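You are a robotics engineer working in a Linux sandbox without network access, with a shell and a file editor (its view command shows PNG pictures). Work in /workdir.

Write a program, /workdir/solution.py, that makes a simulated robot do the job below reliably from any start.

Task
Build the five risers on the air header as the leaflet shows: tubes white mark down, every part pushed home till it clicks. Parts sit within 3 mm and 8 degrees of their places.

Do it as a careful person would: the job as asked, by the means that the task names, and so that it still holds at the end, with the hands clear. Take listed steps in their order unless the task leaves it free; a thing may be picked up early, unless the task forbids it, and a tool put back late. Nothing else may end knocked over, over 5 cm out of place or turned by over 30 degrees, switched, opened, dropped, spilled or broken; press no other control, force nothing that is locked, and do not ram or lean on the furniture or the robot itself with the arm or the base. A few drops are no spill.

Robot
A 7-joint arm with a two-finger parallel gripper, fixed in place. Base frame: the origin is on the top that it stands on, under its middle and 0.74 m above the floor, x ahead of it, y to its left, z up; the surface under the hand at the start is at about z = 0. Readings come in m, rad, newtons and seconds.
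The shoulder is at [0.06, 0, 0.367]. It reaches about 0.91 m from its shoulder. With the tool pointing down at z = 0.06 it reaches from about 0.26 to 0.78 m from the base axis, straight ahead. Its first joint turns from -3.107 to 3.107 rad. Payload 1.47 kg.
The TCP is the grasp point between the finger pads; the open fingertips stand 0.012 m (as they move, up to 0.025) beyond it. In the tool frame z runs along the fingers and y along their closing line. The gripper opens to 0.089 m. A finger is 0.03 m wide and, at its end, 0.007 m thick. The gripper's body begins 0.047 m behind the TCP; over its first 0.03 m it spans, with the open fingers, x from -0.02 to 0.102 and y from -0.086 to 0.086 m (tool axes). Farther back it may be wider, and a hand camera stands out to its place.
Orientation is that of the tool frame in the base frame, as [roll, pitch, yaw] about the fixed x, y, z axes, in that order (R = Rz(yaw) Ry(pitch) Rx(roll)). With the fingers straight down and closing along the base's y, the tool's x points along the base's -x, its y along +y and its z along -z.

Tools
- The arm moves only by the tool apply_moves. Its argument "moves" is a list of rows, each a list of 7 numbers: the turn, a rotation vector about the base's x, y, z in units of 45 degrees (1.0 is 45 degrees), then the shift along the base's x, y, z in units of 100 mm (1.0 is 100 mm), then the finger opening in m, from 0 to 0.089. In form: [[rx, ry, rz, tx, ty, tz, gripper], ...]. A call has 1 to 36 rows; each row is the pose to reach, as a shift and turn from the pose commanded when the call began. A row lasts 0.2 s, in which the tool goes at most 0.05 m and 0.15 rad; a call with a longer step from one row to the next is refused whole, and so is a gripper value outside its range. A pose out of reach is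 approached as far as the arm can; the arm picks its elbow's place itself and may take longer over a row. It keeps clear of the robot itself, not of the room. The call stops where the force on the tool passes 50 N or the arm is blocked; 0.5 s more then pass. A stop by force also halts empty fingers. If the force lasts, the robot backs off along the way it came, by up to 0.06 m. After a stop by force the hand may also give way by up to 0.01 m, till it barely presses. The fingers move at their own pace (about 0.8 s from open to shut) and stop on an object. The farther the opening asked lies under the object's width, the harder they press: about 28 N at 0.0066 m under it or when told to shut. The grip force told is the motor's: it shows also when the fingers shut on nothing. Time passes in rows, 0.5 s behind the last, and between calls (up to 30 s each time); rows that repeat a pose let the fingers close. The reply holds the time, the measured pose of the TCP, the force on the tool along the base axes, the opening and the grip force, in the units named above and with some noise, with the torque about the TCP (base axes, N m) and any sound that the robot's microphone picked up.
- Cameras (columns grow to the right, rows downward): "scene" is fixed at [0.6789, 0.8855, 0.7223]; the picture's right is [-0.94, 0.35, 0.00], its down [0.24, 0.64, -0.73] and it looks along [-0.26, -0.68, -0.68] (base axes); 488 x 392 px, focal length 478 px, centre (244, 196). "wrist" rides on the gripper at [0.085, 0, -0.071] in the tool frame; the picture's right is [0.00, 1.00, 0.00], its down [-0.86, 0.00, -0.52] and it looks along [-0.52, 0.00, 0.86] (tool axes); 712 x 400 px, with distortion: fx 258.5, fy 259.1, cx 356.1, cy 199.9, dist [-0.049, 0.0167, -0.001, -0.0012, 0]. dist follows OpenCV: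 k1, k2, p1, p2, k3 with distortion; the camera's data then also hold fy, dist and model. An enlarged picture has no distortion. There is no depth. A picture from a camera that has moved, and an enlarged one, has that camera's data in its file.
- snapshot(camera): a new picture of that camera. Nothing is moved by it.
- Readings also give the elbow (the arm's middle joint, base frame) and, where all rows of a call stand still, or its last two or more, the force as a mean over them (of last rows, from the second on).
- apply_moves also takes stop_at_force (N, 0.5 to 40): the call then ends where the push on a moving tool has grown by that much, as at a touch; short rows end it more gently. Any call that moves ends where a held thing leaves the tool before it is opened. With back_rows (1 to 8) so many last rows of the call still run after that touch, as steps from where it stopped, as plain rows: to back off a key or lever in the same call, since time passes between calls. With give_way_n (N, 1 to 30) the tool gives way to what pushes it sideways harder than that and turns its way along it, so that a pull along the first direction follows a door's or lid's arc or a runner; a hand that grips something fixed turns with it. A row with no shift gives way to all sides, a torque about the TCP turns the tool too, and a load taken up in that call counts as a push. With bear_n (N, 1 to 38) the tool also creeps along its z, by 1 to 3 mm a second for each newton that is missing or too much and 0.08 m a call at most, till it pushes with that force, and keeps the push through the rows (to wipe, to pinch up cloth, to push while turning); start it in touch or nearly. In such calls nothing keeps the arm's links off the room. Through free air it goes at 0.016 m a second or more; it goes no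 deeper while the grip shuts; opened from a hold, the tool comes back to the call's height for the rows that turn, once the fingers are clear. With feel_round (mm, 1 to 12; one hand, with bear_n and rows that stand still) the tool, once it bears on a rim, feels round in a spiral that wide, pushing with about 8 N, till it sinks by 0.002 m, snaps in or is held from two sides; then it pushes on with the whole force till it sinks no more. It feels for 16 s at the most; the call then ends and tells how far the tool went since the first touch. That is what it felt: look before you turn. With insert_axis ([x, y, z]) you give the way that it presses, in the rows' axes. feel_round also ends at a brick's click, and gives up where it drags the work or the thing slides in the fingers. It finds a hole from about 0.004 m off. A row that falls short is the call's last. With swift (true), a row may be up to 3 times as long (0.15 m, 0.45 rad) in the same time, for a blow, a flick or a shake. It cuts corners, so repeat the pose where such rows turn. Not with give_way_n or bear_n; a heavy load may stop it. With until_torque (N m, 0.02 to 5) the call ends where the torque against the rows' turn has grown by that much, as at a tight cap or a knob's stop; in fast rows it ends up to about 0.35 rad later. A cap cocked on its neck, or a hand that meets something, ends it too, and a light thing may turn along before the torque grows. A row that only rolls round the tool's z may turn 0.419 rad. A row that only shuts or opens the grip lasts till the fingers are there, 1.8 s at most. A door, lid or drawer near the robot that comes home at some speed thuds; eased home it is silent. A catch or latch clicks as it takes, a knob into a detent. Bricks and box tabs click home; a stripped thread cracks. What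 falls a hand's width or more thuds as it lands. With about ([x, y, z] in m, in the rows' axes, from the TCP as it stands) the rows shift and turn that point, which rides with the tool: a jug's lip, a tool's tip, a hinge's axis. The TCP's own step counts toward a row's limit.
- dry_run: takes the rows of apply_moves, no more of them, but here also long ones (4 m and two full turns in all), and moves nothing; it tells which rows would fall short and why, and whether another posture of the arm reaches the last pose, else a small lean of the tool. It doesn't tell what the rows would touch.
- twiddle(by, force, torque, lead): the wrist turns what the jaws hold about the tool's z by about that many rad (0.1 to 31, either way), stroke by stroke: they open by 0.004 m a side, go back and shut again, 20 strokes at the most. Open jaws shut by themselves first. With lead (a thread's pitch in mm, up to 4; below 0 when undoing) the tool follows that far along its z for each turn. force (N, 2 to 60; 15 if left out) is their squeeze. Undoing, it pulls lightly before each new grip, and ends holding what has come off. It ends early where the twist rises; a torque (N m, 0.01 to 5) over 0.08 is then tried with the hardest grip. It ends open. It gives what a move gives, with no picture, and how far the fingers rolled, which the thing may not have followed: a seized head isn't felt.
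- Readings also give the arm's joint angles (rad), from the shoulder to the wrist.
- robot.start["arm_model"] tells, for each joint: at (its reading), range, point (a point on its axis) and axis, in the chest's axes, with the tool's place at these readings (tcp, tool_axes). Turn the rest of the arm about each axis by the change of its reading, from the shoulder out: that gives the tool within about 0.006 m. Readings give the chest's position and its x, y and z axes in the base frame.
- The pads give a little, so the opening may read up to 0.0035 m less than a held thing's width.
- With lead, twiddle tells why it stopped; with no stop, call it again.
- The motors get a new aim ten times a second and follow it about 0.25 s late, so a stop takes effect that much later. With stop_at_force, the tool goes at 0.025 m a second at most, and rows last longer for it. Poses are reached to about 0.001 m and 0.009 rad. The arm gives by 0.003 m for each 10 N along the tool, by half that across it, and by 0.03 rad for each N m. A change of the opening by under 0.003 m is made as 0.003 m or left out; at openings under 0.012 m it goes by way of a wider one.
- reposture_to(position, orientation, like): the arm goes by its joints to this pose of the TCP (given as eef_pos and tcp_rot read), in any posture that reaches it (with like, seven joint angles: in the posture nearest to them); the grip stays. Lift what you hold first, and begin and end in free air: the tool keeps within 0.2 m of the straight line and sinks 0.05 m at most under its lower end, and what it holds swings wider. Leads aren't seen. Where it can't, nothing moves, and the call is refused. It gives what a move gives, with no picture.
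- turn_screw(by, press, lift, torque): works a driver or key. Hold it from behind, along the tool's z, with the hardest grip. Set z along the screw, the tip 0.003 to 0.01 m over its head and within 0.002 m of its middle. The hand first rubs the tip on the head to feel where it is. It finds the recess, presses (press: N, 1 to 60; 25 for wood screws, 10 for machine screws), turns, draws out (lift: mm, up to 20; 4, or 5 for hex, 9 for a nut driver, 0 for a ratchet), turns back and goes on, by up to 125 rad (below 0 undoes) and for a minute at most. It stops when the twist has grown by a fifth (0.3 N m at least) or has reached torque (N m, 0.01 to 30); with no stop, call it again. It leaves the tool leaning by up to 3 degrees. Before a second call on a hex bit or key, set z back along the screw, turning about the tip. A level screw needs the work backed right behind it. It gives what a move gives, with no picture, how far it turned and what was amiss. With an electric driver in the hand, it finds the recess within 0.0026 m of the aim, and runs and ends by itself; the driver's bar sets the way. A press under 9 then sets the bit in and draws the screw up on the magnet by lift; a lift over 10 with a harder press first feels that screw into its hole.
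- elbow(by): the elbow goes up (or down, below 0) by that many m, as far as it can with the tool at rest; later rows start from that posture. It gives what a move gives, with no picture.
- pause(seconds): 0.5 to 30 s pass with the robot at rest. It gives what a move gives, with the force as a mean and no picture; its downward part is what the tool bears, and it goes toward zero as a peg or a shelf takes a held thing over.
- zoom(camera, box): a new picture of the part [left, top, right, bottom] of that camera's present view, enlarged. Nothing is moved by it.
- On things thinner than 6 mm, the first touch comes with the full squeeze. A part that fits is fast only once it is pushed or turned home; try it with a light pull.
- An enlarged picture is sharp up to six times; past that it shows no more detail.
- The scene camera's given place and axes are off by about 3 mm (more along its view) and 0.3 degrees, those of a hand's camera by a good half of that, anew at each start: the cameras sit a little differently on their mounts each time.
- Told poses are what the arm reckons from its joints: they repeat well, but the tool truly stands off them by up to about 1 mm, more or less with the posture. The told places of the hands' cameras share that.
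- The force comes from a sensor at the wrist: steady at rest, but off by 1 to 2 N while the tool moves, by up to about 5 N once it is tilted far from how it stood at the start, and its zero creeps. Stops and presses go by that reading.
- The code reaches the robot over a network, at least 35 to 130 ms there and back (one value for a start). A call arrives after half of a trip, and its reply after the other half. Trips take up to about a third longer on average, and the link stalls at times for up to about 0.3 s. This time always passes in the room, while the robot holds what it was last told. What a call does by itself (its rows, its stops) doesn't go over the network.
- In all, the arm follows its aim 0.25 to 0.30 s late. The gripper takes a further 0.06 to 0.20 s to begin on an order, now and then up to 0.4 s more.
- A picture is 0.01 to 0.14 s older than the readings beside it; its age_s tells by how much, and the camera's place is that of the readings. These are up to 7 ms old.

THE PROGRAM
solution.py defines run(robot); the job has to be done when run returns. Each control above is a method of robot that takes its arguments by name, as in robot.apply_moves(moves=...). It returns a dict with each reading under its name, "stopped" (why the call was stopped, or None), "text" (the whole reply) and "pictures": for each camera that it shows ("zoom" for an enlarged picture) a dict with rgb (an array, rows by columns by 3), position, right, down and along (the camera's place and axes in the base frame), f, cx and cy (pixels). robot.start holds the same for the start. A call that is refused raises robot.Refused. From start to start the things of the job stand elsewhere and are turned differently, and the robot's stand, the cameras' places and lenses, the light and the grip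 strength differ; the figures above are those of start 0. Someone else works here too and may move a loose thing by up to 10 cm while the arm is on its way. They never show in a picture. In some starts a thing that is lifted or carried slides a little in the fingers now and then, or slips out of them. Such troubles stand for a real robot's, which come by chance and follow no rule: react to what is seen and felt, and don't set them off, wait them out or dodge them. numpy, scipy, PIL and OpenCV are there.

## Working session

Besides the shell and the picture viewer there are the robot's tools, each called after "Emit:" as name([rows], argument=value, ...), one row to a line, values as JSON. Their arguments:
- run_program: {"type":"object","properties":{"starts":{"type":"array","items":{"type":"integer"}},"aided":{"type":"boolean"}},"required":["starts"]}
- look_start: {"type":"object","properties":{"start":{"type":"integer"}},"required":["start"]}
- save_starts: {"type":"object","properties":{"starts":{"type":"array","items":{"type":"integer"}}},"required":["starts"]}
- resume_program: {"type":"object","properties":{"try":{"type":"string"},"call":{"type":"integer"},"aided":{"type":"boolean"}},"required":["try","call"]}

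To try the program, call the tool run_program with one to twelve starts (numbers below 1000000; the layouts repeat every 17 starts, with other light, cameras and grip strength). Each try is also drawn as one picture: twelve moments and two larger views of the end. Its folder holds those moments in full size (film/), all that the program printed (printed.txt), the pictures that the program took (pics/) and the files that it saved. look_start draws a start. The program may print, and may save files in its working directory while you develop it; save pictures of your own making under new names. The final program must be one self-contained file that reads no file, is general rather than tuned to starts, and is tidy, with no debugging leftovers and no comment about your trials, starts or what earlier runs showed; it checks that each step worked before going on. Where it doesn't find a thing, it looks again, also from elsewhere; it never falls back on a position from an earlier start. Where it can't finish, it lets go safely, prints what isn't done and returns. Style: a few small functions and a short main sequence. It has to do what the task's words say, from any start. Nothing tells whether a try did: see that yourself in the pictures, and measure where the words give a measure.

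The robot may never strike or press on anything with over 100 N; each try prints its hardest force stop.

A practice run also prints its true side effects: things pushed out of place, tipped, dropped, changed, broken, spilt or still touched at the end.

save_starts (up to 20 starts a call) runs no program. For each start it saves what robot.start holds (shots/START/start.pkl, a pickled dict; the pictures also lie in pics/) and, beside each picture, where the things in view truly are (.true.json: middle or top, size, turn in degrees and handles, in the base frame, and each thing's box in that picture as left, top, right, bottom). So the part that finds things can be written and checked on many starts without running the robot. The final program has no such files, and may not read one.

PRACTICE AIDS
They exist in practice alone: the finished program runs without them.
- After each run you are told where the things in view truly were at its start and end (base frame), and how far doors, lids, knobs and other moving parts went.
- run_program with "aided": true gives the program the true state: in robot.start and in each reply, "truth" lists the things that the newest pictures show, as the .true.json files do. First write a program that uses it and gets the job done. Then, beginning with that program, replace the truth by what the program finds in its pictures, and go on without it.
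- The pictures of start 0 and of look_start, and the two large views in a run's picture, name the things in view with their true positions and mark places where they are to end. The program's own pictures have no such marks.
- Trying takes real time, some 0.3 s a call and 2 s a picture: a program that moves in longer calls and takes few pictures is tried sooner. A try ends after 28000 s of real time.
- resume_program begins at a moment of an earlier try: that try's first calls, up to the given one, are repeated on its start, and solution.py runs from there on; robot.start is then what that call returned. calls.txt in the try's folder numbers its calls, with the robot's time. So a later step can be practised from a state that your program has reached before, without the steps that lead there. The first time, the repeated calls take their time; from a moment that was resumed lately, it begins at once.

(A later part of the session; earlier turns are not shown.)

```bash
cd /workdir; ls; wc -l src/*.py dev/hook.py; cat mk.sh; cat src/10_geo.py src/20_arm.py
```

```text
dev
mk.sh
pics
runs
shots
solution.py
src
start0
survey
tmp
  152 src/10_geo.py
  193 src/20_arm.py
  103 src/30_things.py
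  122 src/40_robot.py
  110 src/50_view.py
  102 src/55_fit.py
  155 src/58_find.py
  134 src/60_plan.py
  141 src/65_shop.py
  260 src/70_job.py
   77 dev/hook.py
 1549 total
#!/bin/sh
cd /workdir && cat src/*.py dev/hook.py "$@" > solution.py && python -m pyflakes solution.py 2>/dev/null; python -c "import ast;ast.parse(open('/workdir/solution.py').read())" && wc -l solution.py
"""Builds the five risers of the leaflet on the air header.

The bench is found in the scene picture and measured with the wrist camera. Each part is then looked at,
picked, checked in the hand, set on its riser and pressed until it clicks. Poses are 4 x 4 matrices in the
base frame; a part's own frame has its origin at the end that goes down and its z along its axis.
"""
import collections
import functools
import itertools

import cv2
import numpy as np
from scipy.spatial.transform import Rotation

MM = 0.001
X, Y, Z = np.eye(3)
RANDOM = np.random.default_rng(0)


class Setback(Exception):
    """A step did not work; it may work after a new look."""


# ---------------------------------------------------------------- poses and solids

def unit(v):
    return v / (np.linalg.norm(v, axis=-1, keepdims=True) + 1e-12)


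def shift(v):
    v = np.asarray(v, float)
    pose = np.tile(np.eye(4), v.shape[:-1] + (1, 1))
    pose[..., :3, 3] = v
    return pose


def turn(axis, angle):
    k = np.zeros((4, 4))
    k[:3, :3] = np.cross(np.eye(3), axis)
    angle = np.asarray(angle, float)[..., None, None]
    return np.eye(4) + np.sin(angle) * k + (1 - np.cos(angle)) * (k @ k)


def frame(origin, rotation):
    pose = shift(origin)
    pose[..., :3, :3] = rotation
    return pose


def twist(v):
    """The pose for a shift v[:3] and a rotation vector v[3:]."""
    return frame(v[..., :3], Rotation.from_rotvec(v[..., 3:]).as_matrix())


def between(a, b):
    """Shift and rotation vector, in base axes, that take pose a to pose b."""
    rotation = b[..., :3, :3] @ np.swapaxes(a[..., :3, :3], -1, -2)
    return np.concatenate([b[..., :3, 3] - a[..., :3, 3], Rotation.from_matrix(rotation).as_rotvec()], -1)


def apply(pose, points):
    return points @ np.swapaxes(pose[..., :3, :3], -1, -2) + pose[..., None, :3, 3]


def circle(count):
    return np.arange(count) * 2 * np.pi / count


inv = np.linalg.inv
OTHER, BLUE, RED, GREEN, GOLD, DARK, PALE, UNSEEN = range(8)
STEEL, BORE = 7, 8
SOLID = np.dtype([('pose', float, (4, 4)), ('half', float, 3), ('round', bool), ('colour', int)])


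def box(x0, x1, y0, y1, z0, z1):
    """A box from its bounds in mm."""
    low, high = MM * np.array([(x0, y0, z0), (x1, y1, z1)])
    return np.array([(shift((low + high) / 2), (high - low) / 2, False, OTHER)], SOLID)


def rod(z0, z1, radius, colour=OTHER, x=0, y=0):
    """A cylinder along z, in mm."""
    middle, half = MM * np.array([(x, y, (z0 + z1) / 2), (radius, radius, (z1 - z0) / 2)])
    return np.array([(shift(middle), half, True, colour)], SOLID)


def join(*solids):
    return np.concatenate(solids)


def moved(pose, solids):
    solids = solids.copy()
    solids['pose'] = pose @ solids['pose']
    return solids


def local(solids, points, weight=1):
    """The x, y and z of n points (directions, with weight 0) in each of m solids' frames, as m x n arrays."""
    back = inv(solids['pose']).astype(np.float32)
    points = points.astype(np.float32).T
    return [back[:, i, :3] @ points + weight * back[:, i, 3:] for i in range(3)]


def distances(solids, points):
    """Signed distances from each solid (rows) to each point (columns)."""
    x, y, z = local(solids, points)
    half, is_round = solids['half'].astype(np.float32), solids['round'][:, None]
    a = np.where(is_round, np.sqrt(x * x + y * y), np.abs(x)) - half[:, 0:1]
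    b = np.where(is_round, a * 0 - 1, np.abs(y) - half[:, 1:2])
    c = np.abs(z) - half[:, 2:3]
    outside = np.sqrt(sum(np.maximum(d, 0) ** 2 for d in (a, b, c)))
    return outside + np.minimum(np.maximum(np.maximum(a, b), c), 0)


def clearance(solids, poses, balls, horizon=0.03):
    """For each pose, the least gap between the solids and the balls (x, y, z, radius) that ride with it."""
    middle = balls[:, :3].mean(0, keepdims=True)
    reach = (np.linalg.norm(balls[:, :3] - middle, axis=1) + balls[:, 3]).max()
    flat = poses.reshape(-1, 4, 4)
    gaps = np.full(len(flat), horizon)
    for i in range(0, len(flat), 100):
        near = distances(solids, apply(flat[i:i + 100], middle)[:, 0]) < reach + horizon
        which = i + np.flatnonzero(near.any(0))
        if len(which):
            gap = distances(solids[near.any(1)], apply(flat[which], balls[:, :3]).reshape(-1, 3)).min(0)
            gaps[which] = np.minimum(horizon, (gap.reshape(len(which), -1) - balls[:, 3]).min(1))
    return gaps.reshape(poses.shape[:-2])


def cast(rods, eyes, rays):
    """Range to, and colour of, the first cylinder that each ray meets."""
    (x, y, z), (u, v, w) = local(rods, eyes), local(rods, rays, 0)
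    radius, half = rods['half'].astype(np.float32).T[::2, :, None]
    flat = u * u + v * v + 1e-12
    middle = -(x * u + y * v) / flat
    room = (radius ** 2 - (x + middle * u) ** 2 - (y + middle * v) ** 2) / flat
    width, w = np.sqrt(np.maximum(room, 0)), np.where(np.abs(w) < 1e-6, np.float32(1e-6), w)
    enter = np.maximum(middle - width, -z / w - half / np.abs(w))
    leave = np.minimum(middle + width, -z / w + half / np.abs(w))
    enter[(room < 0) | (enter > leave)] = np.inf
    depth = enter.min(0)
    return depth, np.where(np.isfinite(depth), rods['colour'][enter.argmin(0)], OTHER)


def hull_points(solids):
    """Points round both ends of each solid."""
    ring = np.c_[np.cos(circle(16)), np.sin(circle(16))]
    square = ring / np.abs(ring).max(1, keepdims=True)
    ends = [np.r_[np.c_[shape, -np.ones(16)], np.c_[shape, np.ones(16)]] for shape in (square, ring)]
    return apply(solids['pose'], np.array(ends)[solids['round'].astype(int)] * solids['half'][:, None])


# ---------------------------------------------------------------- the arm's shape and kinematics

SHOULDER, UPPER_ARM = np.array([0.06, 0, 0.367]), np.array([0.0525, 0, 0.293])
FOREARM, WRIST = np.array([-0.0775, 0, 0.3425]), np.array([-0.076, 0, 0.2468])
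HALF_TURN = turn(Z, np.pi)
LOW = np.array([-2.9, -1.9, -2.9, 0.6, -2.85, -1.4, -2.85])
HIGH = np.array([2.9, 1.9, 2.9, 2.9, 2.85, 2.4, 2.85])
LINK_BALLS = {link: MM * np.array(balls) for link, balls in {
    1: [(0, 0, 180, 50)],
    2: [(-52, 0, -100, 50), (-30, 55, -70, 44), (0, 55, 0, 48), (0, 10, 0, 50), (0, -30, 0, 50)],
    3: [(0, -70, 0, 48), (-35, -68, 42, 44), (-70, -65, 85, 44), (-77, 0, 105, 48), (-77, 0, 150, 46)],
    4: [(0, 0, -150, 44), (0, -28, -118, 40), (0, -55, -85, 38), (0, -55, -42, 40), (0, -55, 0, 42)],
    5: [(0, -15, 0, 44), (0, 40, 0, 44), (-38, 32, 0, 42), (-76, 25, 0, 42), (-76, 0, -5, 45), (-76, 0, 30, 45),
        (-76, 0, 62, 45), (-76, 0, 92, 45)]}.items()}
STAND = join(box(-140, 139, -130, 213, 65, 101), rod(0, 66, 113), rod(100, 425, 62, x=60),
             rod(100, 1400, 35, x=-90, y=170))
PAD_LENGTH, PAD_HALF_WIDTH, FULL_OPENING = 0.038, 0.0155, 0.089


def fingertip(opening):
    """How far the fingertips stand beyond the TCP."""
    return np.sqrt(0.055 ** 2 - (opening / 2 - 0.009) ** 2) - 0.030


def finger_balls(opening):
    """Balls that fill both fingers up to their knuckles."""
    finger = [(x, y, 0, 0) for x in (-15.5, 0, 15.5) for y in (0, 7)]
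    finger += [(x, 3.5, -3.5, 3.5) for x in (-12, -6, 0, 6, 12)]
    finger += [(x, 3.5, z, 3.5) for x in (-12, 12) for z in (-10, -17, -25, -34)]
    finger += [(x, 7, z, 7) for x in (-6, 6) for z in (-14, -23, -32)]
    finger += [(x, 9, -44, 9) for x in (-7, 7)]
    finger = MM * np.array(finger) + (0, opening / 2, fingertip(opening), 0)
    return np.r_[finger, finger * (1, -1, 1, 1)]


def hand_shape(opening):
    """Boxes round what the wrist camera sees of the hand."""
    near, tip = opening / 2 / MM, fingertip(opening) / MM
    finger = join(box(-16, 16, near, near + 14, tip - 40, tip), box(-16, 16, near - 6, near + 20, tip - 54, tip - 36),
                  box(-14, 14, 20, near + 42, -60, tip - 45))
    return join(finger, moved(HALF_TURN, finger), box(-24, 24, -52, 52, -70, -46))


def palm_balls(opening):
    """Balls that fill the finger linkage, the gripper's body and the camera."""
    wide = np.interp(opening, (0.012, 0.030, 0.089), (58, 65, 86))
    side = [(0, wide - 10, z, 13) for z in (-50, -68)] + [(0, (wide + opening / MM / 2) / 2, -35, 13)]
    side += [(x, y, -56, 12) for x in (-13, 14) for y in (0, 21, 42)] + [(0, 0, -56, 12), (0, 22, -56, 12)]
    side += [(0, y, -80, 29) for y in (0, 28)] + [(x, 24, z, 31) for x in (-12, 3) for z in (-112, -138)]
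    side += [(-48, 8, z, 18) for z in (-87, -108)]
    side += [(91, 0, -84, 23), (68, 0, -97, 12), (48, 0, -108, 12)]
    side = MM * np.array(side)
    return np.unique(np.r_[side, side * (1, -1, 1, 1)], axis=0)


def links(q):
    """Frames of the six links and of the tool, for joint angles q[..., 7]."""
    frames, pose = [], shift(SHOULDER)
    for joint, offset in enumerate((0 * Z, 0 * Z, UPPER_ARM, 0 * Z, 0 * Z, 0 * Z, 0 * Z)):
        before = {4: FOREARM, 6: WRIST}.get(joint, 0 * Z)
        pose = pose @ shift(before) @ turn((Z, Y)[joint % 2], q[..., joint]) @ shift(offset)
        frames.append(pose)
    return frames[:6] + [pose @ HALF_TURN]


def jacobian(frames):
    tool = frames[6][..., :3, 3]
    pivots = [frames[i][..., :3, 3] for i in (0, 1, 1, 3, 4, 5, 6)]
    axes = [frames[i][..., :3, (2, 1)[i % 2]] for i in range(7)]
    return np.stack([np.concatenate([np.cross(a, tool - p), a], -1) for a, p in zip(axes, pivots)], -1)


def allowed(q):
    return ((q > LOW) & (q < HIGH)).all(-1)


def postures(pose, count=40):
    """Joint angles that reach a tool pose, one set for each of many angles of the last joint."""
    def about(axis, angle):
        return turn(axis, angle)[..., :3, :3]

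    def within(rotation, v):
        return np.einsum('nji,nj->ni', rotation, v)

    q7, branch = np.repeat(np.linspace(LOW[6], HIGH[6], count), 2), np.tile([1, -1], count)
    hand = (pose @ HALF_TURN)[:3, :3] @ about(Z, -q7)
    span = pose[:3, 3] - hand @ WRIST - SHOULDER
    bend = ((span ** 2).sum(1) - UPPER_ARM @ UPPER_ARM - FOREARM @ FOREARM) / 2
    with np.errstate(invalid='ignore'):
        q4 = np.arccos(unit(UPPER_ARM) @ unit(FOREARM)) + np.arccos(bend / np.linalg.norm(UPPER_ARM) / np.linalg.norm(FOREARM))
        seen4, seen6 = about(Y, -q4) @ UPPER_ARM + FOREARM, within(hand, span)
        q6 = branch * np.arccos(seen4[:, 2] / np.hypot(seen6[:, 0], seen6[:, 2])) - np.arctan2(seen6[:, 0], seen6[:, 2])
    q6 = (q6 + np.pi) % (2 * np.pi) - np.pi
    wrist = hand @ about(Y, -q6)
    seen5 = within(wrist, span)
    q5 = np.arctan2(-seen5[:, 1] / seen4[:, 0], seen5[:, 0] / seen4[:, 0])
    arm = wrist @ about(Z, -q5) @ about(Y, -q4)
    q = [np.c_[np.arctan2(s * arm[:, 1, 2], s * arm[:, 0, 2]), s * np.arccos(np.clip(arm[:, 2, 2], -1, 1)),
               np.arctan2(s * arm[:, 2, 1], -s * arm[:, 2, 0]), q4, q5, q6, q7] for s in (1, -1)]
    q = np.concatenate(q)
    return q[allowed(q)]


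def follow(q, pose):
    """Where the joints go when the tool moves straight to a nearby pose; NaN where they can't follow."""
    start = q
    for _ in range(4):
        frames = links(q)
        j, error = jacobian(frames), between(frames[6], pose)
        jt = np.swapaxes(j, -1, -2)
        q = q + (jt @ np.linalg.solve(j @ jt + 1e-5 * np.eye(6), error[..., None]))[..., 0]
    good = (np.abs(error).max(-1) < 0.002) & (np.abs(q - start).max(-1) < 0.6) & allowed(q)
    return q, good


def arm_clearance(solids, frames):
    """Least gap between the arm's links and the solids, and between the hand and the upper arm."""
    gaps = [clearance(solids, frames[link], balls) for link, balls in LINK_BALLS.items()]
    hand = apply(frames[6], MM * np.array([(0, 0, -20), (0, 0, -100), (70, 0, -85)]))
    upper = apply(frames[1], MM * np.array([(0, 50, 0), (0, 30, 120), (0, 0, 200), (50, 0, 290)]))
    gaps.append(np.linalg.norm(hand[..., None, :] - upper[..., None, :, :], axis=-1).min((-1, -2)) - 0.13)
    return np.min(gaps, 0)


def hand_clearance(solids, poses, opening):
    return np.minimum(clearance(solids, poses, finger_balls(opening)), clearance(solids, poses, palm_balls(opening)) - 0.003)


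def awkwardness(q):
    """A cost that prefers a high elbow, a bent wrist and joints away from their limits."""
    near_limit = np.maximum(0, 0.5 - np.minimum(q - LOW, HIGH - q)).sum(-1)
    elbow = links(q)[2][..., 2, 3]
    return (4 * (0.66 - elbow) + 2 * near_limit + 0.5 * np.clip(0.4 - q[..., 5], 0, 1)
            + 0.6 * np.maximum(0, np.abs(q[..., 0]) - 1.5) + 1.5 * np.clip(-q[..., 1] - 0.5, 0, 1))


def reach(solids, path, now):
    """The best joint angles for each of a few nearby tool poses, and their cost; None if there are none."""
    q = postures(path[0])
    track = [q]
    for pose in path[1:]:
        if len(q):
            q, good = follow(track[-1], pose)
            track = [earlier[good] for earlier in track + [q]]
            q = track[-1]
    if not len(q):
        return None
    track = np.stack(track, 1)
    gap = arm_clearance(solids, links(track)).min(1)
    cost = awkwardness(track).max(1) + 0.12 * np.abs(track[:, 0] - now).sum(1) + 30 * (0.03 - gap)
    best = np.argmin(np.where(gap > 0.008, cost, np.inf))
    return (track[best], cost[best]) if gap[best] > 0.008 else None


def route(gap, start, goal):
    """Corners of a joint-space path along which gap(q) stays open: straight if possible, else from two random trees."""
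    ends, end_gaps = np.array([start, goal]), gap(np.array([start, goal]))

    def free_part(a, b):
        """The farthest point towards b that can be reached from a."""
        q = np.linspace(a, b, 2 + int(np.linalg.norm(b - a) / 0.035))
        from_ends = np.linalg.norm(q[:, None] - ends, axis=-1)
        needed = np.minimum(0.02, (np.minimum(end_gaps - 0.001, 0.7 * end_gaps) + 0.02 * from_ends).min(1))
        for i in range(0, len(q), 24):
            blocked = np.flatnonzero(gap(q[i:i + 24]) < needed[i:i + 24])
            if len(blocked):
                return q[max(0, i + blocked[0] - 3)]
        return b

    def is_free(a, b):
        return np.array_equal(free_part(a, b), b)

    def grow(tree, target):
        branch = min(tree, key=lambda nodes: np.linalg.norm(nodes[-1] - target))
        tree.append(branch + [free_part(branch[-1], target)])
        return tree[-1][-1]

    if is_free(start, goal):
        return [start, goal]
    trees = [[start]], [[goal]]
    for attempt in range(500):
        near = start + RANDOM.random() * (goal - start) + RANDOM.normal(size=7) * min(1, 0.25 + 0.01 * attempt)
        near[1] *= RANDOM.uniform(0.3, 1)
        reached = grow(trees[attempt % 2], np.clip(near, LOW, HIGH))
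        if np.array_equal(grow(trees[1 - attempt % 2], reached), reached):
            nodes, path, i = trees[0][-1] + trees[1][-1][-2::-1], [start], 0
            while i < len(nodes) - 1:
                i = next(k for k in range(len(nodes) - 1, i, -1) if k == i + 1 or is_free(nodes[i], nodes[k]))
                path.append(nodes[i])
            return path
    raise Setback('no free way for the arm')
```

```bash
cd /workdir; cat src/30_things.py src/40_robot.py
```

```text
# ---------------------------------------------------------------- the workplace and the parts

def collar(length=None):
    """The blue push-in end of a fitting: its lower one, or the upper one of a fitting of that length."""
    end = join(rod(0.6, 2.4, 10.25, BLUE), rod(0, 3, 9.65, BLUE), rod(-0.02, 1, 6.3, BORE), rod(3, 5, 9.3, STEEL))
    return end if length is None else moved(shift(length * MM * Z) @ turn(X, np.pi), end)


def tube(length):
    return join(rod(0, 16, 6.35, BLUE), rod(16, 18, 6.35, PALE), rod(18, length, 6.35, BLUE), rod(-0.02, length + 0.02, 4.5, BORE))


def sideways(height, *rods):
    """Rods that stand out to the front of a fitting."""
    return moved(shift(height * MM * Z) @ turn(X, np.pi / 2), join(*rods))


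class Kind:
    """A kind of part, in mm.

    grips are the round stretches (from, to, width) that the fingers may hold, sink is how far the part overlaps
    the one below, lean the tilt of its axis when it lies, mark the height of a white mark that tells its ends
    apart, and beacons the colours and heights by which it is first noticed.
    """

    def __init__(self, name, length, body, grips, handle=None, sink=16, lean=90, mark=None, beacons=((BLUE, 1.5),)):
        self.name, self.body, self.grips, self.handle, self.beacons = name, body, MM * np.array(grips), handle, beacons
        self.length, self.sink, self.lean, self.mark = length * MM, sink * MM, np.radians(lean), mark and mark * MM
        self.radius = body['half'][:, 0].max()
        extras = [] if handle is None else [handle]
        self.rods, self.hull = join(body, *extras), join(rod(0, length, self.radius / MM), *extras)
        self.middle = shift(self.length / 2 * Z)
        self.end_for_end = self.middle @ turn(Y, np.pi) @ inv(self.middle)

    def resting(self, headings):
        """Poses on the level z = 0, in three groups: lying at these headings, upright and upside down."""
        groups = turn(Z, headings) @ turn(Y, -self.lean), turn(Y, [0]), turn(Y, [np.pi])
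        return [shift(-apply(poses[0], hull_points(self.body))[..., 2].min() * Z) @ poses for poses in groups]


class Part:
    def __init__(self, kind, pose):
        self.kind, self.pose, self.seated = kind, pose, False

    @property
    def rods(self):
        return moved(self.pose, self.kind.rods)

    @property
    def middle(self):
        return (self.pose @ self.kind.middle)[:3, 3]

    def skin(self, pose):
        """Balls of no size all over the part, in the frame of a pose."""
        hull = hull_points(moved(inv(pose) @ self.pose, self.kind.hull))
        points = np.linspace(hull[:, :16:2], hull[:, 16::2], 4).reshape(-1, 3)
        return np.c_[points, np.zeros(len(points))]


KINDS = {kind.name: kind for kind in (
    Kind('short tube', 52, tube(52), [(0, 52, 12.7)], mark=17, beacons=((BLUE, 10), (BLUE, 26))),
    Kind('long tube', 78, tube(78), [(0, 78, 12.7)], mark=17, beacons=((BLUE, 10), (BLUE, 39))),
    Kind('green valve', 50, join(collar(), rod(5, 19, 10.4, STEEL), rod(19, 31, 10.4, GREEN), rod(31, 45, 10.4, STEEL),
                                 collar(50)), [(1, 49, 20.8)], mark=23),
    Kind('red valve', 56, join(collar(), rod(5, 51, 10.4, DARK), collar(56)), [(1, 55, 20.8)],
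         join(sideways(28, rod(5, 13, 7.5, DARK), rod(13, 15, 7, RED)), rod(14, 42, 4.2, RED, y=-18.7))),
    Kind('white valve', 50, join(collar(), rod(5, 45, 10.4, PALE), collar(50)), [(1, 49, 20.8)],
         sideways(25, rod(5, 14, 5, GOLD), rod(16.5, 22.5, 6.2, GOLD))),
    Kind('coupler', 60, join(collar(), rod(5, 21.5, 10.4, STEEL), rod(21.5, 35, 8.8, STEEL), rod(35, 57, 9.7, STEEL),
                             rod(57, 60, 9.2, RED), rod(59, 60.02, 6, BORE)), [(35, 57, 19.4), (1, 21.5, 20.8)],
         beacons=((BLUE, 1.5), (RED, 58.5))),
    Kind('end cap', 26, join(collar(), rod(5, 26, 10.4, DARK)), [(1, 26, 20.8)]),
    Kind('silencer', 55, join(collar(), rod(5, 21, 10.4, DARK), rod(21, 32, 9.2, GOLD), rod(32, 44, 8.3, GOLD),
                              rod(44, 55, 7.4, GOLD)), [(1, 21, 20.8)]),
    Kind('gauge', 44, join(collar(), rod(5, 26, 10.4, STEEL), rod(26, 44, 21, DARK), rod(43, 44.02, 19, PALE)),
         [(26, 44, 42), (1, 26, 20.8)], lean=67, beacons=((BLUE, 1.5), (PALE, 44))),
    Kind('dust plug', 19, join(rod(0, 9, 5.4, GOLD), rod(9, 19, 8.7, GOLD)), [(9, 19, 17.4)], sink=9,
         beacons=((GOLD, 12),)))}
RISERS = [('short tube', 'green valve', 'short tube', 'gauge'),
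          ('long tube', 'red valve', 'short tube', 'coupler', 'dust plug'),
          ('long tube', 'end cap'),
          ('long tube', 'red valve', 'short tube', 'coupler', 'dust plug'),
          ('short tube', 'white valve', 'short tube', 'silencer')]

PORTS = [shift((x, 0, 0.052)) for x in (-0.14, -0.07, 0, 0.07, 0.14)]
RACK = [(kind, shift((x, y, 0.005))) for kind, y in (('short tube', -0.03), ('short tube', 0.015), ('long tube', 0.06))
        for x in (-0.2215, -0.2615, -0.3015)]
PORT_COLLARS = join(*[moved(port, collar(0)) for port in PORTS])
HEADER = join(box(-165, 165, -15, 15, 0, 32), box(-196, 174, -9, 9, 7, 25), box(100, 120, -40, 40, 0, 12),
              box(-120, -100, -40, 40, 0, 12),
              *[moved(port, join(rod(-20, -3, 12.5), rod(-3, 0, 10.3))) for port in PORTS])
BOARDS = join(box(-322, -200, -50, 80, 0, 16), box(195, 384, -43, 97, 0, 10))
PEGS = join(*[rod(10, 20.5, 11 if x < 300 and y < 0 else 6, x=x, y=y)
              for x in (208.5, 262.5, 316.5, 370.5) for y in (-27.5, 27.5, 82.5) if (x, y) != (262.5, 27.5)])
TABLE = box(-1500, 1500, -1500, 1500, -200, 0)
WORKTOP = box(-600, 800, -320, 500, -100, 100)
ROOM = join(box(440, 630, -50, 105, 0, 25), box(560, 940, 220, 420, 0, 350), box(800, 950, -60, 80, 0, 150),
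            box(-190, 1500, 420, 600, 280, 360), box(-1500, 1500, 510, 700, 0, 2000), box(-1200, -950, -1500, 1500, 0, 2000),
            box(-700, -450, -650, -380, 0, 120))
CARD = turn(X, -np.pi / 6)
LEAFLET = join(moved(CARD, box(-215, 215, -4, 4, 0, 302)), box(-215, 215, 0, 190, 0, 3), box(-215, 215, 145, 195, 0, 255))


# ---------------------------------------------------------------- moving the robot

class Arm:
    """The robot's controls, with poses as matrices."""

    def __init__(self, robot):
        self.robot, self.clicks, self.opening, self.load = robot, 0, FULL_OPENING, None
        self.note(robot.start)
        pictures = robot.start['pictures']
        self.sizes = {camera: np.array(picture['rgb'].shape[1::-1]) for camera, picture in pictures.items()}
        self.focal = pictures['wrist']['f']
        self.camera = inv(self.pose) @ camera_pose(pictures['wrist'])

    def note(self, reply):
        """Takes in a reply; the part in the hand, if any, moves along."""
        pose = frame(reply['eef_pos'], Rotation.from_euler('xyz', reply['tcp_rot']).as_matrix())
        if self.load:
            self.load.pose = pose @ inv(self.pose) @ self.load.pose
        self.reply, self.q, self.pose = reply, np.array(reply['joint angles']), pose
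        self.clicks += any('heard' in line and 'snap' in line for line in reply['text'].splitlines())
        if self.load and (reply['opening'] < 0.005 or 'left the tool' in (reply['stopped'] or '')):
            self.load = None
            raise Setback('the part slipped out of the fingers')
        return reply

    def nudge(self, step, rest=0, pace=0.04, **options):
        """Shifts and turns the tool by step, in rows of at most pace, and rests there for some rows."""
        count = int(np.ceil(max(1e-6, np.linalg.norm(step[:3]) / pace, np.linalg.norm(step[3:]) / 0.14)))
        shares = np.minimum(1, np.arange(1, count + rest + 1) / count)
        rows = [[*(share * step[3:] * 4 / np.pi).tolist(), *(share * step[:3] * 10).tolist(), float(self.opening)]
                for share in shares]
        return self.note(self.robot.apply_moves(moves=rows, **options))

    def move(self, pose, **options):
        return self.nudge(between(self.pose, pose), **options)

    def grip(self, opening):
        self.opening = min(opening, FULL_OPENING)
        return self.nudge(np.zeros(6))['opening']

    def force(self):
        return np.array(self.nudge(np.zeros(6), rest=1)['mean force'])

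    def swing(self, q, pose):
        angles = Rotation.from_matrix(pose[:3, :3]).as_euler('xyz')
        reply = self.note(self.robot.reposture_to(position=pose[:3, 3].tolist(), orientation=angles.tolist(), like=q.tolist()))
        if reply['stopped']:
            raise Setback(reply['stopped'])

    def trace(self, corners, pose):
        """Follows a joint-space path in short swings; False if the arm refuses or strays from it."""
        for a, b in zip(corners, corners[1:]):
            done, stride = 0, 1 / max(1, np.ceil(np.abs(b - a).max() / 0.6))
            while done < 1:
                for share in np.minimum(1, done + stride * np.array([1.0001, 0.5, 0.25, 1.3])):
                    q = a + share * (b - a)
                    try:
                        self.swing(q, pose if b is corners[-1] and share == 1 else links(q)[6])
                        break
                    except self.robot.Refused:
                        continue
                else:
                    return False
                done = share
                if np.abs(self.q - q).max() > 0.15:
                    return False
        return True

    def travel(self, solids, q, pose):
        """Takes the arm and its load round the solids to a posture, and lets it come to rest."""
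        def gap(angles):
            frames = links(angles)
            gaps = [arm_clearance(solids, frames), hand_clearance(solids, frames[6], self.reply['opening'])]
            return np.min(gaps + ([clearance(solids, frames[6], self.load.skin(self.pose))] if self.load else []), 0)

        for _ in range(4):
            if self.trace(route(gap, self.q, q), pose) or np.abs(between(self.pose, pose)).max() < 0.004:
                return self.nudge(np.zeros(6))
        raise Setback('the arm would not take the way planned')

    def picture(self, camera, middle, zoom):
        """An enlarged picture round a point, given as shares of the camera's width and height."""
        half = 0.5 / zoom
        middle = np.clip(middle, half, 1 - half)
        bounds = np.r_[middle - half, middle + half] * np.tile(self.sizes[camera] - 0.01, 2)
        picture = self.robot.zoom(camera=camera, box=np.maximum(bounds, 0).tolist())['pictures']['zoom']
        return View(picture, self.pose @ self.camera if camera == 'wrist' else camera_pose(picture))

    def close_up(self, point, width):
        """A wrist picture that spans about width at a point."""
        x, y, z = apply(inv(self.pose @ self.camera), point[None])[0]
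        size = self.sizes['wrist']
        zoom = np.clip(size[1] * z / self.focal / width, 1, 6)
        return self.picture('wrist', 0.5 + self.focal * np.array([x, y]) / z / size, zoom)

    def panorama(self):
        """All that the wrist camera sees, in four enlarged pictures."""
        return [self.picture('wrist', np.array(middle), 2) for middle in itertools.product((0.25, 0.75), repeat=2)]

    def overlook(self, solids, point, distance, lean, earlier=()):
        """Takes the wrist camera to look at a point, turned as differently from earlier tool poses as is easy."""
        poses = np.array([shift(point) @ turn(Z, side) @ turn(Y, tilt) @ turn(Z, roll - side) @ turn(X, np.pi)
                          @ shift(-distance * Z) @ inv(self.camera)
                          for tilt in (lean, lean + 0.35) for side in circle(8) for roll in circle(8)])
        eyes = (poses @ self.camera)[:, :3, 3]
        sight = shift(point + np.linspace(0.3, 1, 12)[:, None, None] * (eyes - point))
        poses = poses[(clearance(solids, sight, np.zeros((1, 4))).min(0) > 0.012)
                      & (hand_clearance(solids, poses, self.opening) > 0.02)]
        options = []
        for pose in poses[RANDOM.permutation(len(poses))]:
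            found = reach(solids, [pose], self.q)
            if found:
                novelty = min([1.6] + [np.linalg.norm(between(other, pose)[3:]) for other in earlier])
                aslant = np.linalg.norm((pose @ self.camera)[:2, 2])
                options.append((found[1] - 1.5 * novelty + 2 * aslant, found[0][0], pose))
            if len(options) == 40:
                break
        if not options:
            raise Setback('no place to look from')
        self.travel(solids, *min(options, key=lambda option: option[0])[1:])
```

```bash
cd /workdir; cat src/50_view.py src/55_fit.py
```

```text
# ---------------------------------------------------------------- pictures

def camera_pose(picture):
    axes = Rotation.from_matrix(np.c_[picture['right'], picture['down'], picture['along']])
    return frame(picture['position'], axes.as_matrix())


def colour_labels(rgb):
    """The colour class of each pixel; the wooden table is OTHER."""
    red, green, blue = np.moveaxis(np.log(rgb + 8), -1, 0)
    warm, yellow, light = red - green, green - blue, rgb.max(-1)
    dim = light / np.clip(np.percentile(light[::4, ::4], 80), 120, 255)
    tests = {BLUE: (warm + yellow < -0.3) & (yellow < 0.08), GREEN: (warm < -0.2) & (yellow > 0.08),
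             RED: (warm > 0.45) & (yellow < 0.1 + 0.25 * warm), GOLD: (yellow > 0.59) & (warm < 0.5) & (light > 50),
             DARK: dim < np.where(warm + yellow < 0.35, 0.48, 0.25), PALE: warm + yellow < 0.25}
    return np.select(list(tests.values()), list(tests), OTHER).astype(np.uint8)


class View:
    """A picture without distortion, and where it was taken from."""

    def __init__(self, picture, pose):
        self.pose, self.focal, self.centre = pose, picture['f'], np.array([picture['cx'], picture['cy']]) - 0.5
        self.smooth = cv2.GaussianBlur(picture['rgb'].astype(np.float32), (0, 0), 0.7)
        self.labels = colour_labels(self.smooth)
        self.unexplained = self.labels.copy()

    @property
    def eye(self):
        return self.pose[:3, 3]

    def project(self, points):
        seen = (points - self.eye) @ self.pose[:3, :3]
        return self.centre + self.focal * seen[..., :2] / np.maximum(seen[..., 2:], 1e-3)

    def rays(self, pixels):
        flat = (pixels - self.centre) / self.focal
        return unit(np.concatenate([flat, np.ones_like(flat[..., :1])], -1)) @ self.pose[:3, :3].T

    def label_at(self, pixels, labels=None):
        labels = self.labels if labels is None else labels
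        u, v = np.moveaxis(np.rint(pixels).astype(int), -1, 0)
        inside = (u >= 0) & (v >= 0) & (u < labels.shape[1]) & (v < labels.shape[0])
        return np.where(inside, labels[v * inside, u * inside], UNSEEN)

    def shows(self, point):
        pixel, size = self.project(point), np.array(self.labels.shape[::-1])
        return (np.abs(pixel - size / 2) < size / 2 + 0.02 * self.focal / np.linalg.norm(point - self.eye)).all()

    def explain(self, solids, margin):
        """Marks what the solids, grown by a margin, cover in the picture as known."""
        solids = solids.copy()
        solids['half'] += margin
        for points in hull_points(solids):
            points = np.linspace(points[:16], points[16:], 12).reshape(-1, 3)
            points = points[(points - self.eye) @ self.pose[:3, 2] > 0.02]
            if len(points) > 2:
                cv2.fillConvexPoly(self.unexplained, cv2.convexHull(np.rint(self.project(points)).astype(np.int32)), UNSEEN)

    def on_level(self, pixels, height):
        rays = self.rays(pixels)
        return self.eye + rays * (height - self.eye[2]) / np.minimum(rays[..., 2:], -0.05)


# ---------------------------------------------------------------- finding the bench and the leaflet

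def on_table(spots):
    """Poses for rows of x, y and heading."""
    return shift(spots * (1, 1, 0)) @ turn(Z, spots[..., 2])


def match(view, marks, spots):
    """The place on the table, near one of the spots, where marks (point, colour, weight) fit best, and how well."""
    points, colours, weights = (np.array(column) for column in zip(*marks))

    def score(tried):
        return (view.label_at(view.project(apply(on_table(tried), points))) == colours) @ weights / weights.clip(0).sum()

    best = spots[np.concatenate([score(some) for some in np.array_split(spots, 1 + len(spots) // 5000)]).argmax()]
    for spread in (1, 0.7, 0.5):
        tried = best + spread * RANDOM.normal(size=(1500, 3)) * (0.004, 0.004, 0.02)
        scores = score(tried)
        best = tried[np.argsort(-scores)[:30]].mean(0)
    return on_table(best), scores.max()


def find_bench(view):
    """The header's frame, from the pattern of its blue ports and the tubes in the rack."""
    rim = 0.008 * np.c_[np.cos(circle(4)), np.sin(circle(4)), np.zeros(4)]
    marks = [(point, BLUE, 1) for port in PORTS for point in apply(port, rim - 0.001 * Z)]
    marks += [(port[:3, 3] + side * 0.03 * X, BLUE, -2) for port in PORTS for side in (-1, 1)]
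    marks += [(slot[:3, 3] + height * Z, BLUE, 1) for _, slot in RACK for height in (0.028, 0.046)]
    blue = np.argwhere(view.labels == BLUE)[::3, ::-1]
    middles = view.on_level(blue, 0.05)[:, :2]
    spots = [(x, y, heading) for x, y in middles[np.linalg.norm(middles, axis=1) < 1] for heading in circle(180)]
    return match(view, marks, np.array(spots + [(0, 0, 0)]))


def find_leaflet(view, bench):
    """The frame of the leaflet's lower edge, from the risers drawn on it."""
    drawn = {BLUE: [(-185, 53), (-185, 137), (-103, 60), (-103, 80), (-103, 169), (-22, 58), (-22, 78), (61, 60), (61, 80),
                    (61, 169), (143, 53), (143, 137)],
             DARK: [(-185, 175), (-100, 129), (63, 129), (-22, 113), (143, 158)], GOLD: [(-103, 239), (61, 239)],
             PALE: [(-200, 230), (-150, 230), (-22, 160), (-22, 220), (20, 190), (190, 240)]}
    marks = [(apply(CARD, MM * np.array([(x, 0, z)]))[0], colour, 1) for colour in drawn for x, z in drawn[colour]]
    spots = np.mgrid[-0.3:0.2:0.006, 0.04:0.42:0.006, -0.6:0.6:0.04].reshape(3, -1).T
    spots = np.c_[apply(bench, spots * (1, 1, 0))[:, :2], spots[:, 2] + np.arctan2(bench[1, 0], bench[0, 0])]
    return match(view, marks, spots)


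# ---------------------------------------------------------------- fitting models to edges

# How well a surface of a colour (rows) goes with a pixel's class (columns).
#                    OTHER BLUE RED GREEN GOLD DARK PALE UNSEEN
MATCHES = np.array([[1.0, 0.2, 0.3, 0.3, 0.3, 0.8, 0.7, 0],      # OTHER
                    [0.0, 1.0, 0.0, 0.0, 0.0, 0.1, 0.1, 0],      # BLUE
                    [0.1, 0.0, 1.0, 0.0, 0.0, 0.1, 0.0, 0],      # RED
                    [0.0, 0.0, 0.0, 1.0, 0.0, 0.1, 0.4, 0],      # GREEN
                    [0.3, 0.0, 0.0, 0.0, 1.0, 0.1, 0.1, 0],      # GOLD
                    [0.1, 0.1, 0.4, 0.0, 0.0, 1.0, 0.3, 0],      # DARK
                    [0.3, 0.0, 0.0, 0.0, 0.3, 0.1, 1.0, 0],      # PALE
                    [0.45, 0.1, 0.0, 0.0, 0.2, 0.35, 1.0, 0],    # STEEL
                    [0.1, 0.8, 0.6, 0.0, 0.0, 1.0, 0.3, 0]])     # BORE


def contours(rods, eye):
    """Points on the cylinders' rims and flanks, the direction of the contour there, and a weight."""
    radius, half = rods['half'][:, :1], rods['half'][:, 2:]
    x, y, _ = local(rods, eye[None])
    aside = np.arccos(np.minimum(1, radius / (np.hypot(x, y) + 1e-9)))
    flanks = np.repeat(np.arctan2(y, x) + aside * (1, -1), 8, axis=1)
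    angles = np.c_[np.tile(circle(32), (len(rods), 2)), flanks]
    heights = half * np.r_[np.repeat((-1, 1), 32), np.tile(np.linspace(-0.8, 0.8, 8), 2)]
    on_rim = np.arange(80) < 64
    points = np.stack([radius * np.cos(angles), radius * np.sin(angles), heights], -1)
    along = np.stack([-np.sin(angles) * on_rim, np.cos(angles) * on_rim, 0 * angles + ~on_rim], -1)
    weights = np.minimum(1, np.where(on_rim, radius * 100, half * 150))
    points, ahead = apply(rods['pose'], points), apply(rods['pose'], points + 1e-4 * along)
    return points.reshape(-1, 3), ahead.reshape(-1, 3), weights.ravel()


def edges(view, rods, span):
    """Looks for the model's edges within span: points, the ways across, how far off each edge lies, and weights."""
    points, ahead, weights = contours(rods, view.eye)
    pixels, depth = view.project(points), (points - view.eye) @ view.pose[:3, 2]
    across = unit(view.project(ahead) - pixels)[:, ::-1] * (1, -1)
    scale = view.focal / max(0.03, np.median(depth))
    (near_a, side_a), (near_b, side_b) = (cast(rods, view.eye[None], view.rays(pixels + way * 0.00025 * scale * across))
                                          for way in (-1, 1))
    shown = ((side_a != side_b) & (np.maximum(side_a, side_b) != BORE)
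             & (np.minimum(near_a, near_b) > np.linalg.norm(points - view.eye, axis=1) - 0.0025)
             & (view.label_at(pixels) != UNSEEN) & (depth > 0.03))
    points, weights, pixels, depth, across, side_a, side_b = (
        values[shown] for values in (points, weights, pixels, depth, across, side_a, side_b))
    if not len(points):
        return points, points, weights, weights
    gap, limit = int(np.clip(0.0007 * scale, 2, 5)), int(span * scale) + 2
    steps = np.arange(-limit - gap, limit + gap + 1)
    lines = (pixels[:, None] + steps[:, None] * across[:, None]).astype(np.float32)
    profile = cv2.remap(view.smooth, lines, None, cv2.INTER_LINEAR, borderMode=cv2.BORDER_REPLICATE)
    slope = np.linalg.norm(np.gradient(profile, axis=1), axis=-1)
    before, here, after = (slope[:, gap + i:len(steps) - gap + i] for i in (-1, 0, 1))
    labels = view.label_at(lines)
    label_a, label_b = labels[:, :-2 * gap], labels[:, 2 * gap:]
    merit = (np.sqrt(np.minimum(1, here / 20)) * (here >= before) * (here > after) * np.where(label_a == label_b, 0.25, 1)
             * MATCHES[side_a[:, None], label_a] * MATCHES[side_b[:, None], label_b] * (1 - 0.4 * np.abs(steps[gap:-gap]) / limit))
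    best = np.arange(len(points)), merit.argmax(1)
    fine = 0.5 * (after[best] - before[best]) / np.maximum(2 * here[best] - before[best] - after[best], 1e-3)
    offsets = (best[1] - limit + fine.clip(-0.5, 0.5)) * depth / view.focal
    ways = np.c_[across, -(across * (pixels - view.centre)).sum(1) / view.focal] @ view.pose[:3, :3].T
    trust = merit[best] ** 2 / (1 + (offsets / max(0.3 * span, 0.4 / scale)) ** 2)
    return points, ways, offsets, weights * trust * min(1, scale / 4000)


def levers(points, ways, pose):
    """How the edges shift with a twist of a pose, in its own axes."""
    return np.c_[ways @ pose[:3, :3], np.cross(points - pose[:3, 3], ways) @ pose[:3, :3]]


def solve(rows, offsets, weights, drift, leeway):
    """A weighted least-squares step; leeway says how far each unknown may stray from its first guess."""
    hold = (0.0004 / np.asarray(leeway)) ** 2
    return np.linalg.solve(rows.T * weights @ rows + np.diag(hold), rows.T @ (weights * offsets) - hold * drift)


def fit(views, kind, pose, play, axes=np.eye(3)):
    """The pose at which a part's edges lie on those in the views; play says how far it may shift and turn on the axes."""
    drift = np.zeros(6)
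    for span in (4, 4, 3, 2, 1.5, 1, 0.7):
        found = [edges(view, moved(pose, kind.rods), span * MM) for view in views]
        points, ways, offsets, weights = (np.concatenate(column) for column in zip(*found))
        middle = frame((pose @ kind.middle)[:3, 3], axes)
        step = solve(levers(points, ways, middle), offsets, weights, drift, play)
        pose, drift = middle @ twist(step) @ inv(middle) @ pose, drift + step
    return pose


def calibrate(shots, bench, camera):
    """The bench's pose and the camera's place on the tool, from pairs of a tool pose and a view of the ports."""
    drift, leeway = np.zeros(12), (0.02, 0.02, 0.0004, 1e-5, 1e-5, 0.05, 0.0012, 0.0012, 0.002, 0.003, 0.003, 0.003)
    for span in (5, 5, 4, 3, 2, 1.5, 1, 1):
        found = []
        for tool, view in shots:
            view.pose = tool @ camera
            points, ways, offsets, weights = edges(view, moved(bench, PORT_COLLARS), span * MM)
            found.append((np.c_[levers(points, ways, bench), -levers(points, ways, view.pose)], offsets, weights))
        rows, offsets, weights = (np.concatenate(column) for column in zip(*found))
        step = solve(rows, offsets, weights / 12, drift, leeway)
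        bench, camera, drift = bench @ twist(step[:6]), camera @ twist(step[6:]), drift + step
    return bench, camera, weights.sum()
```

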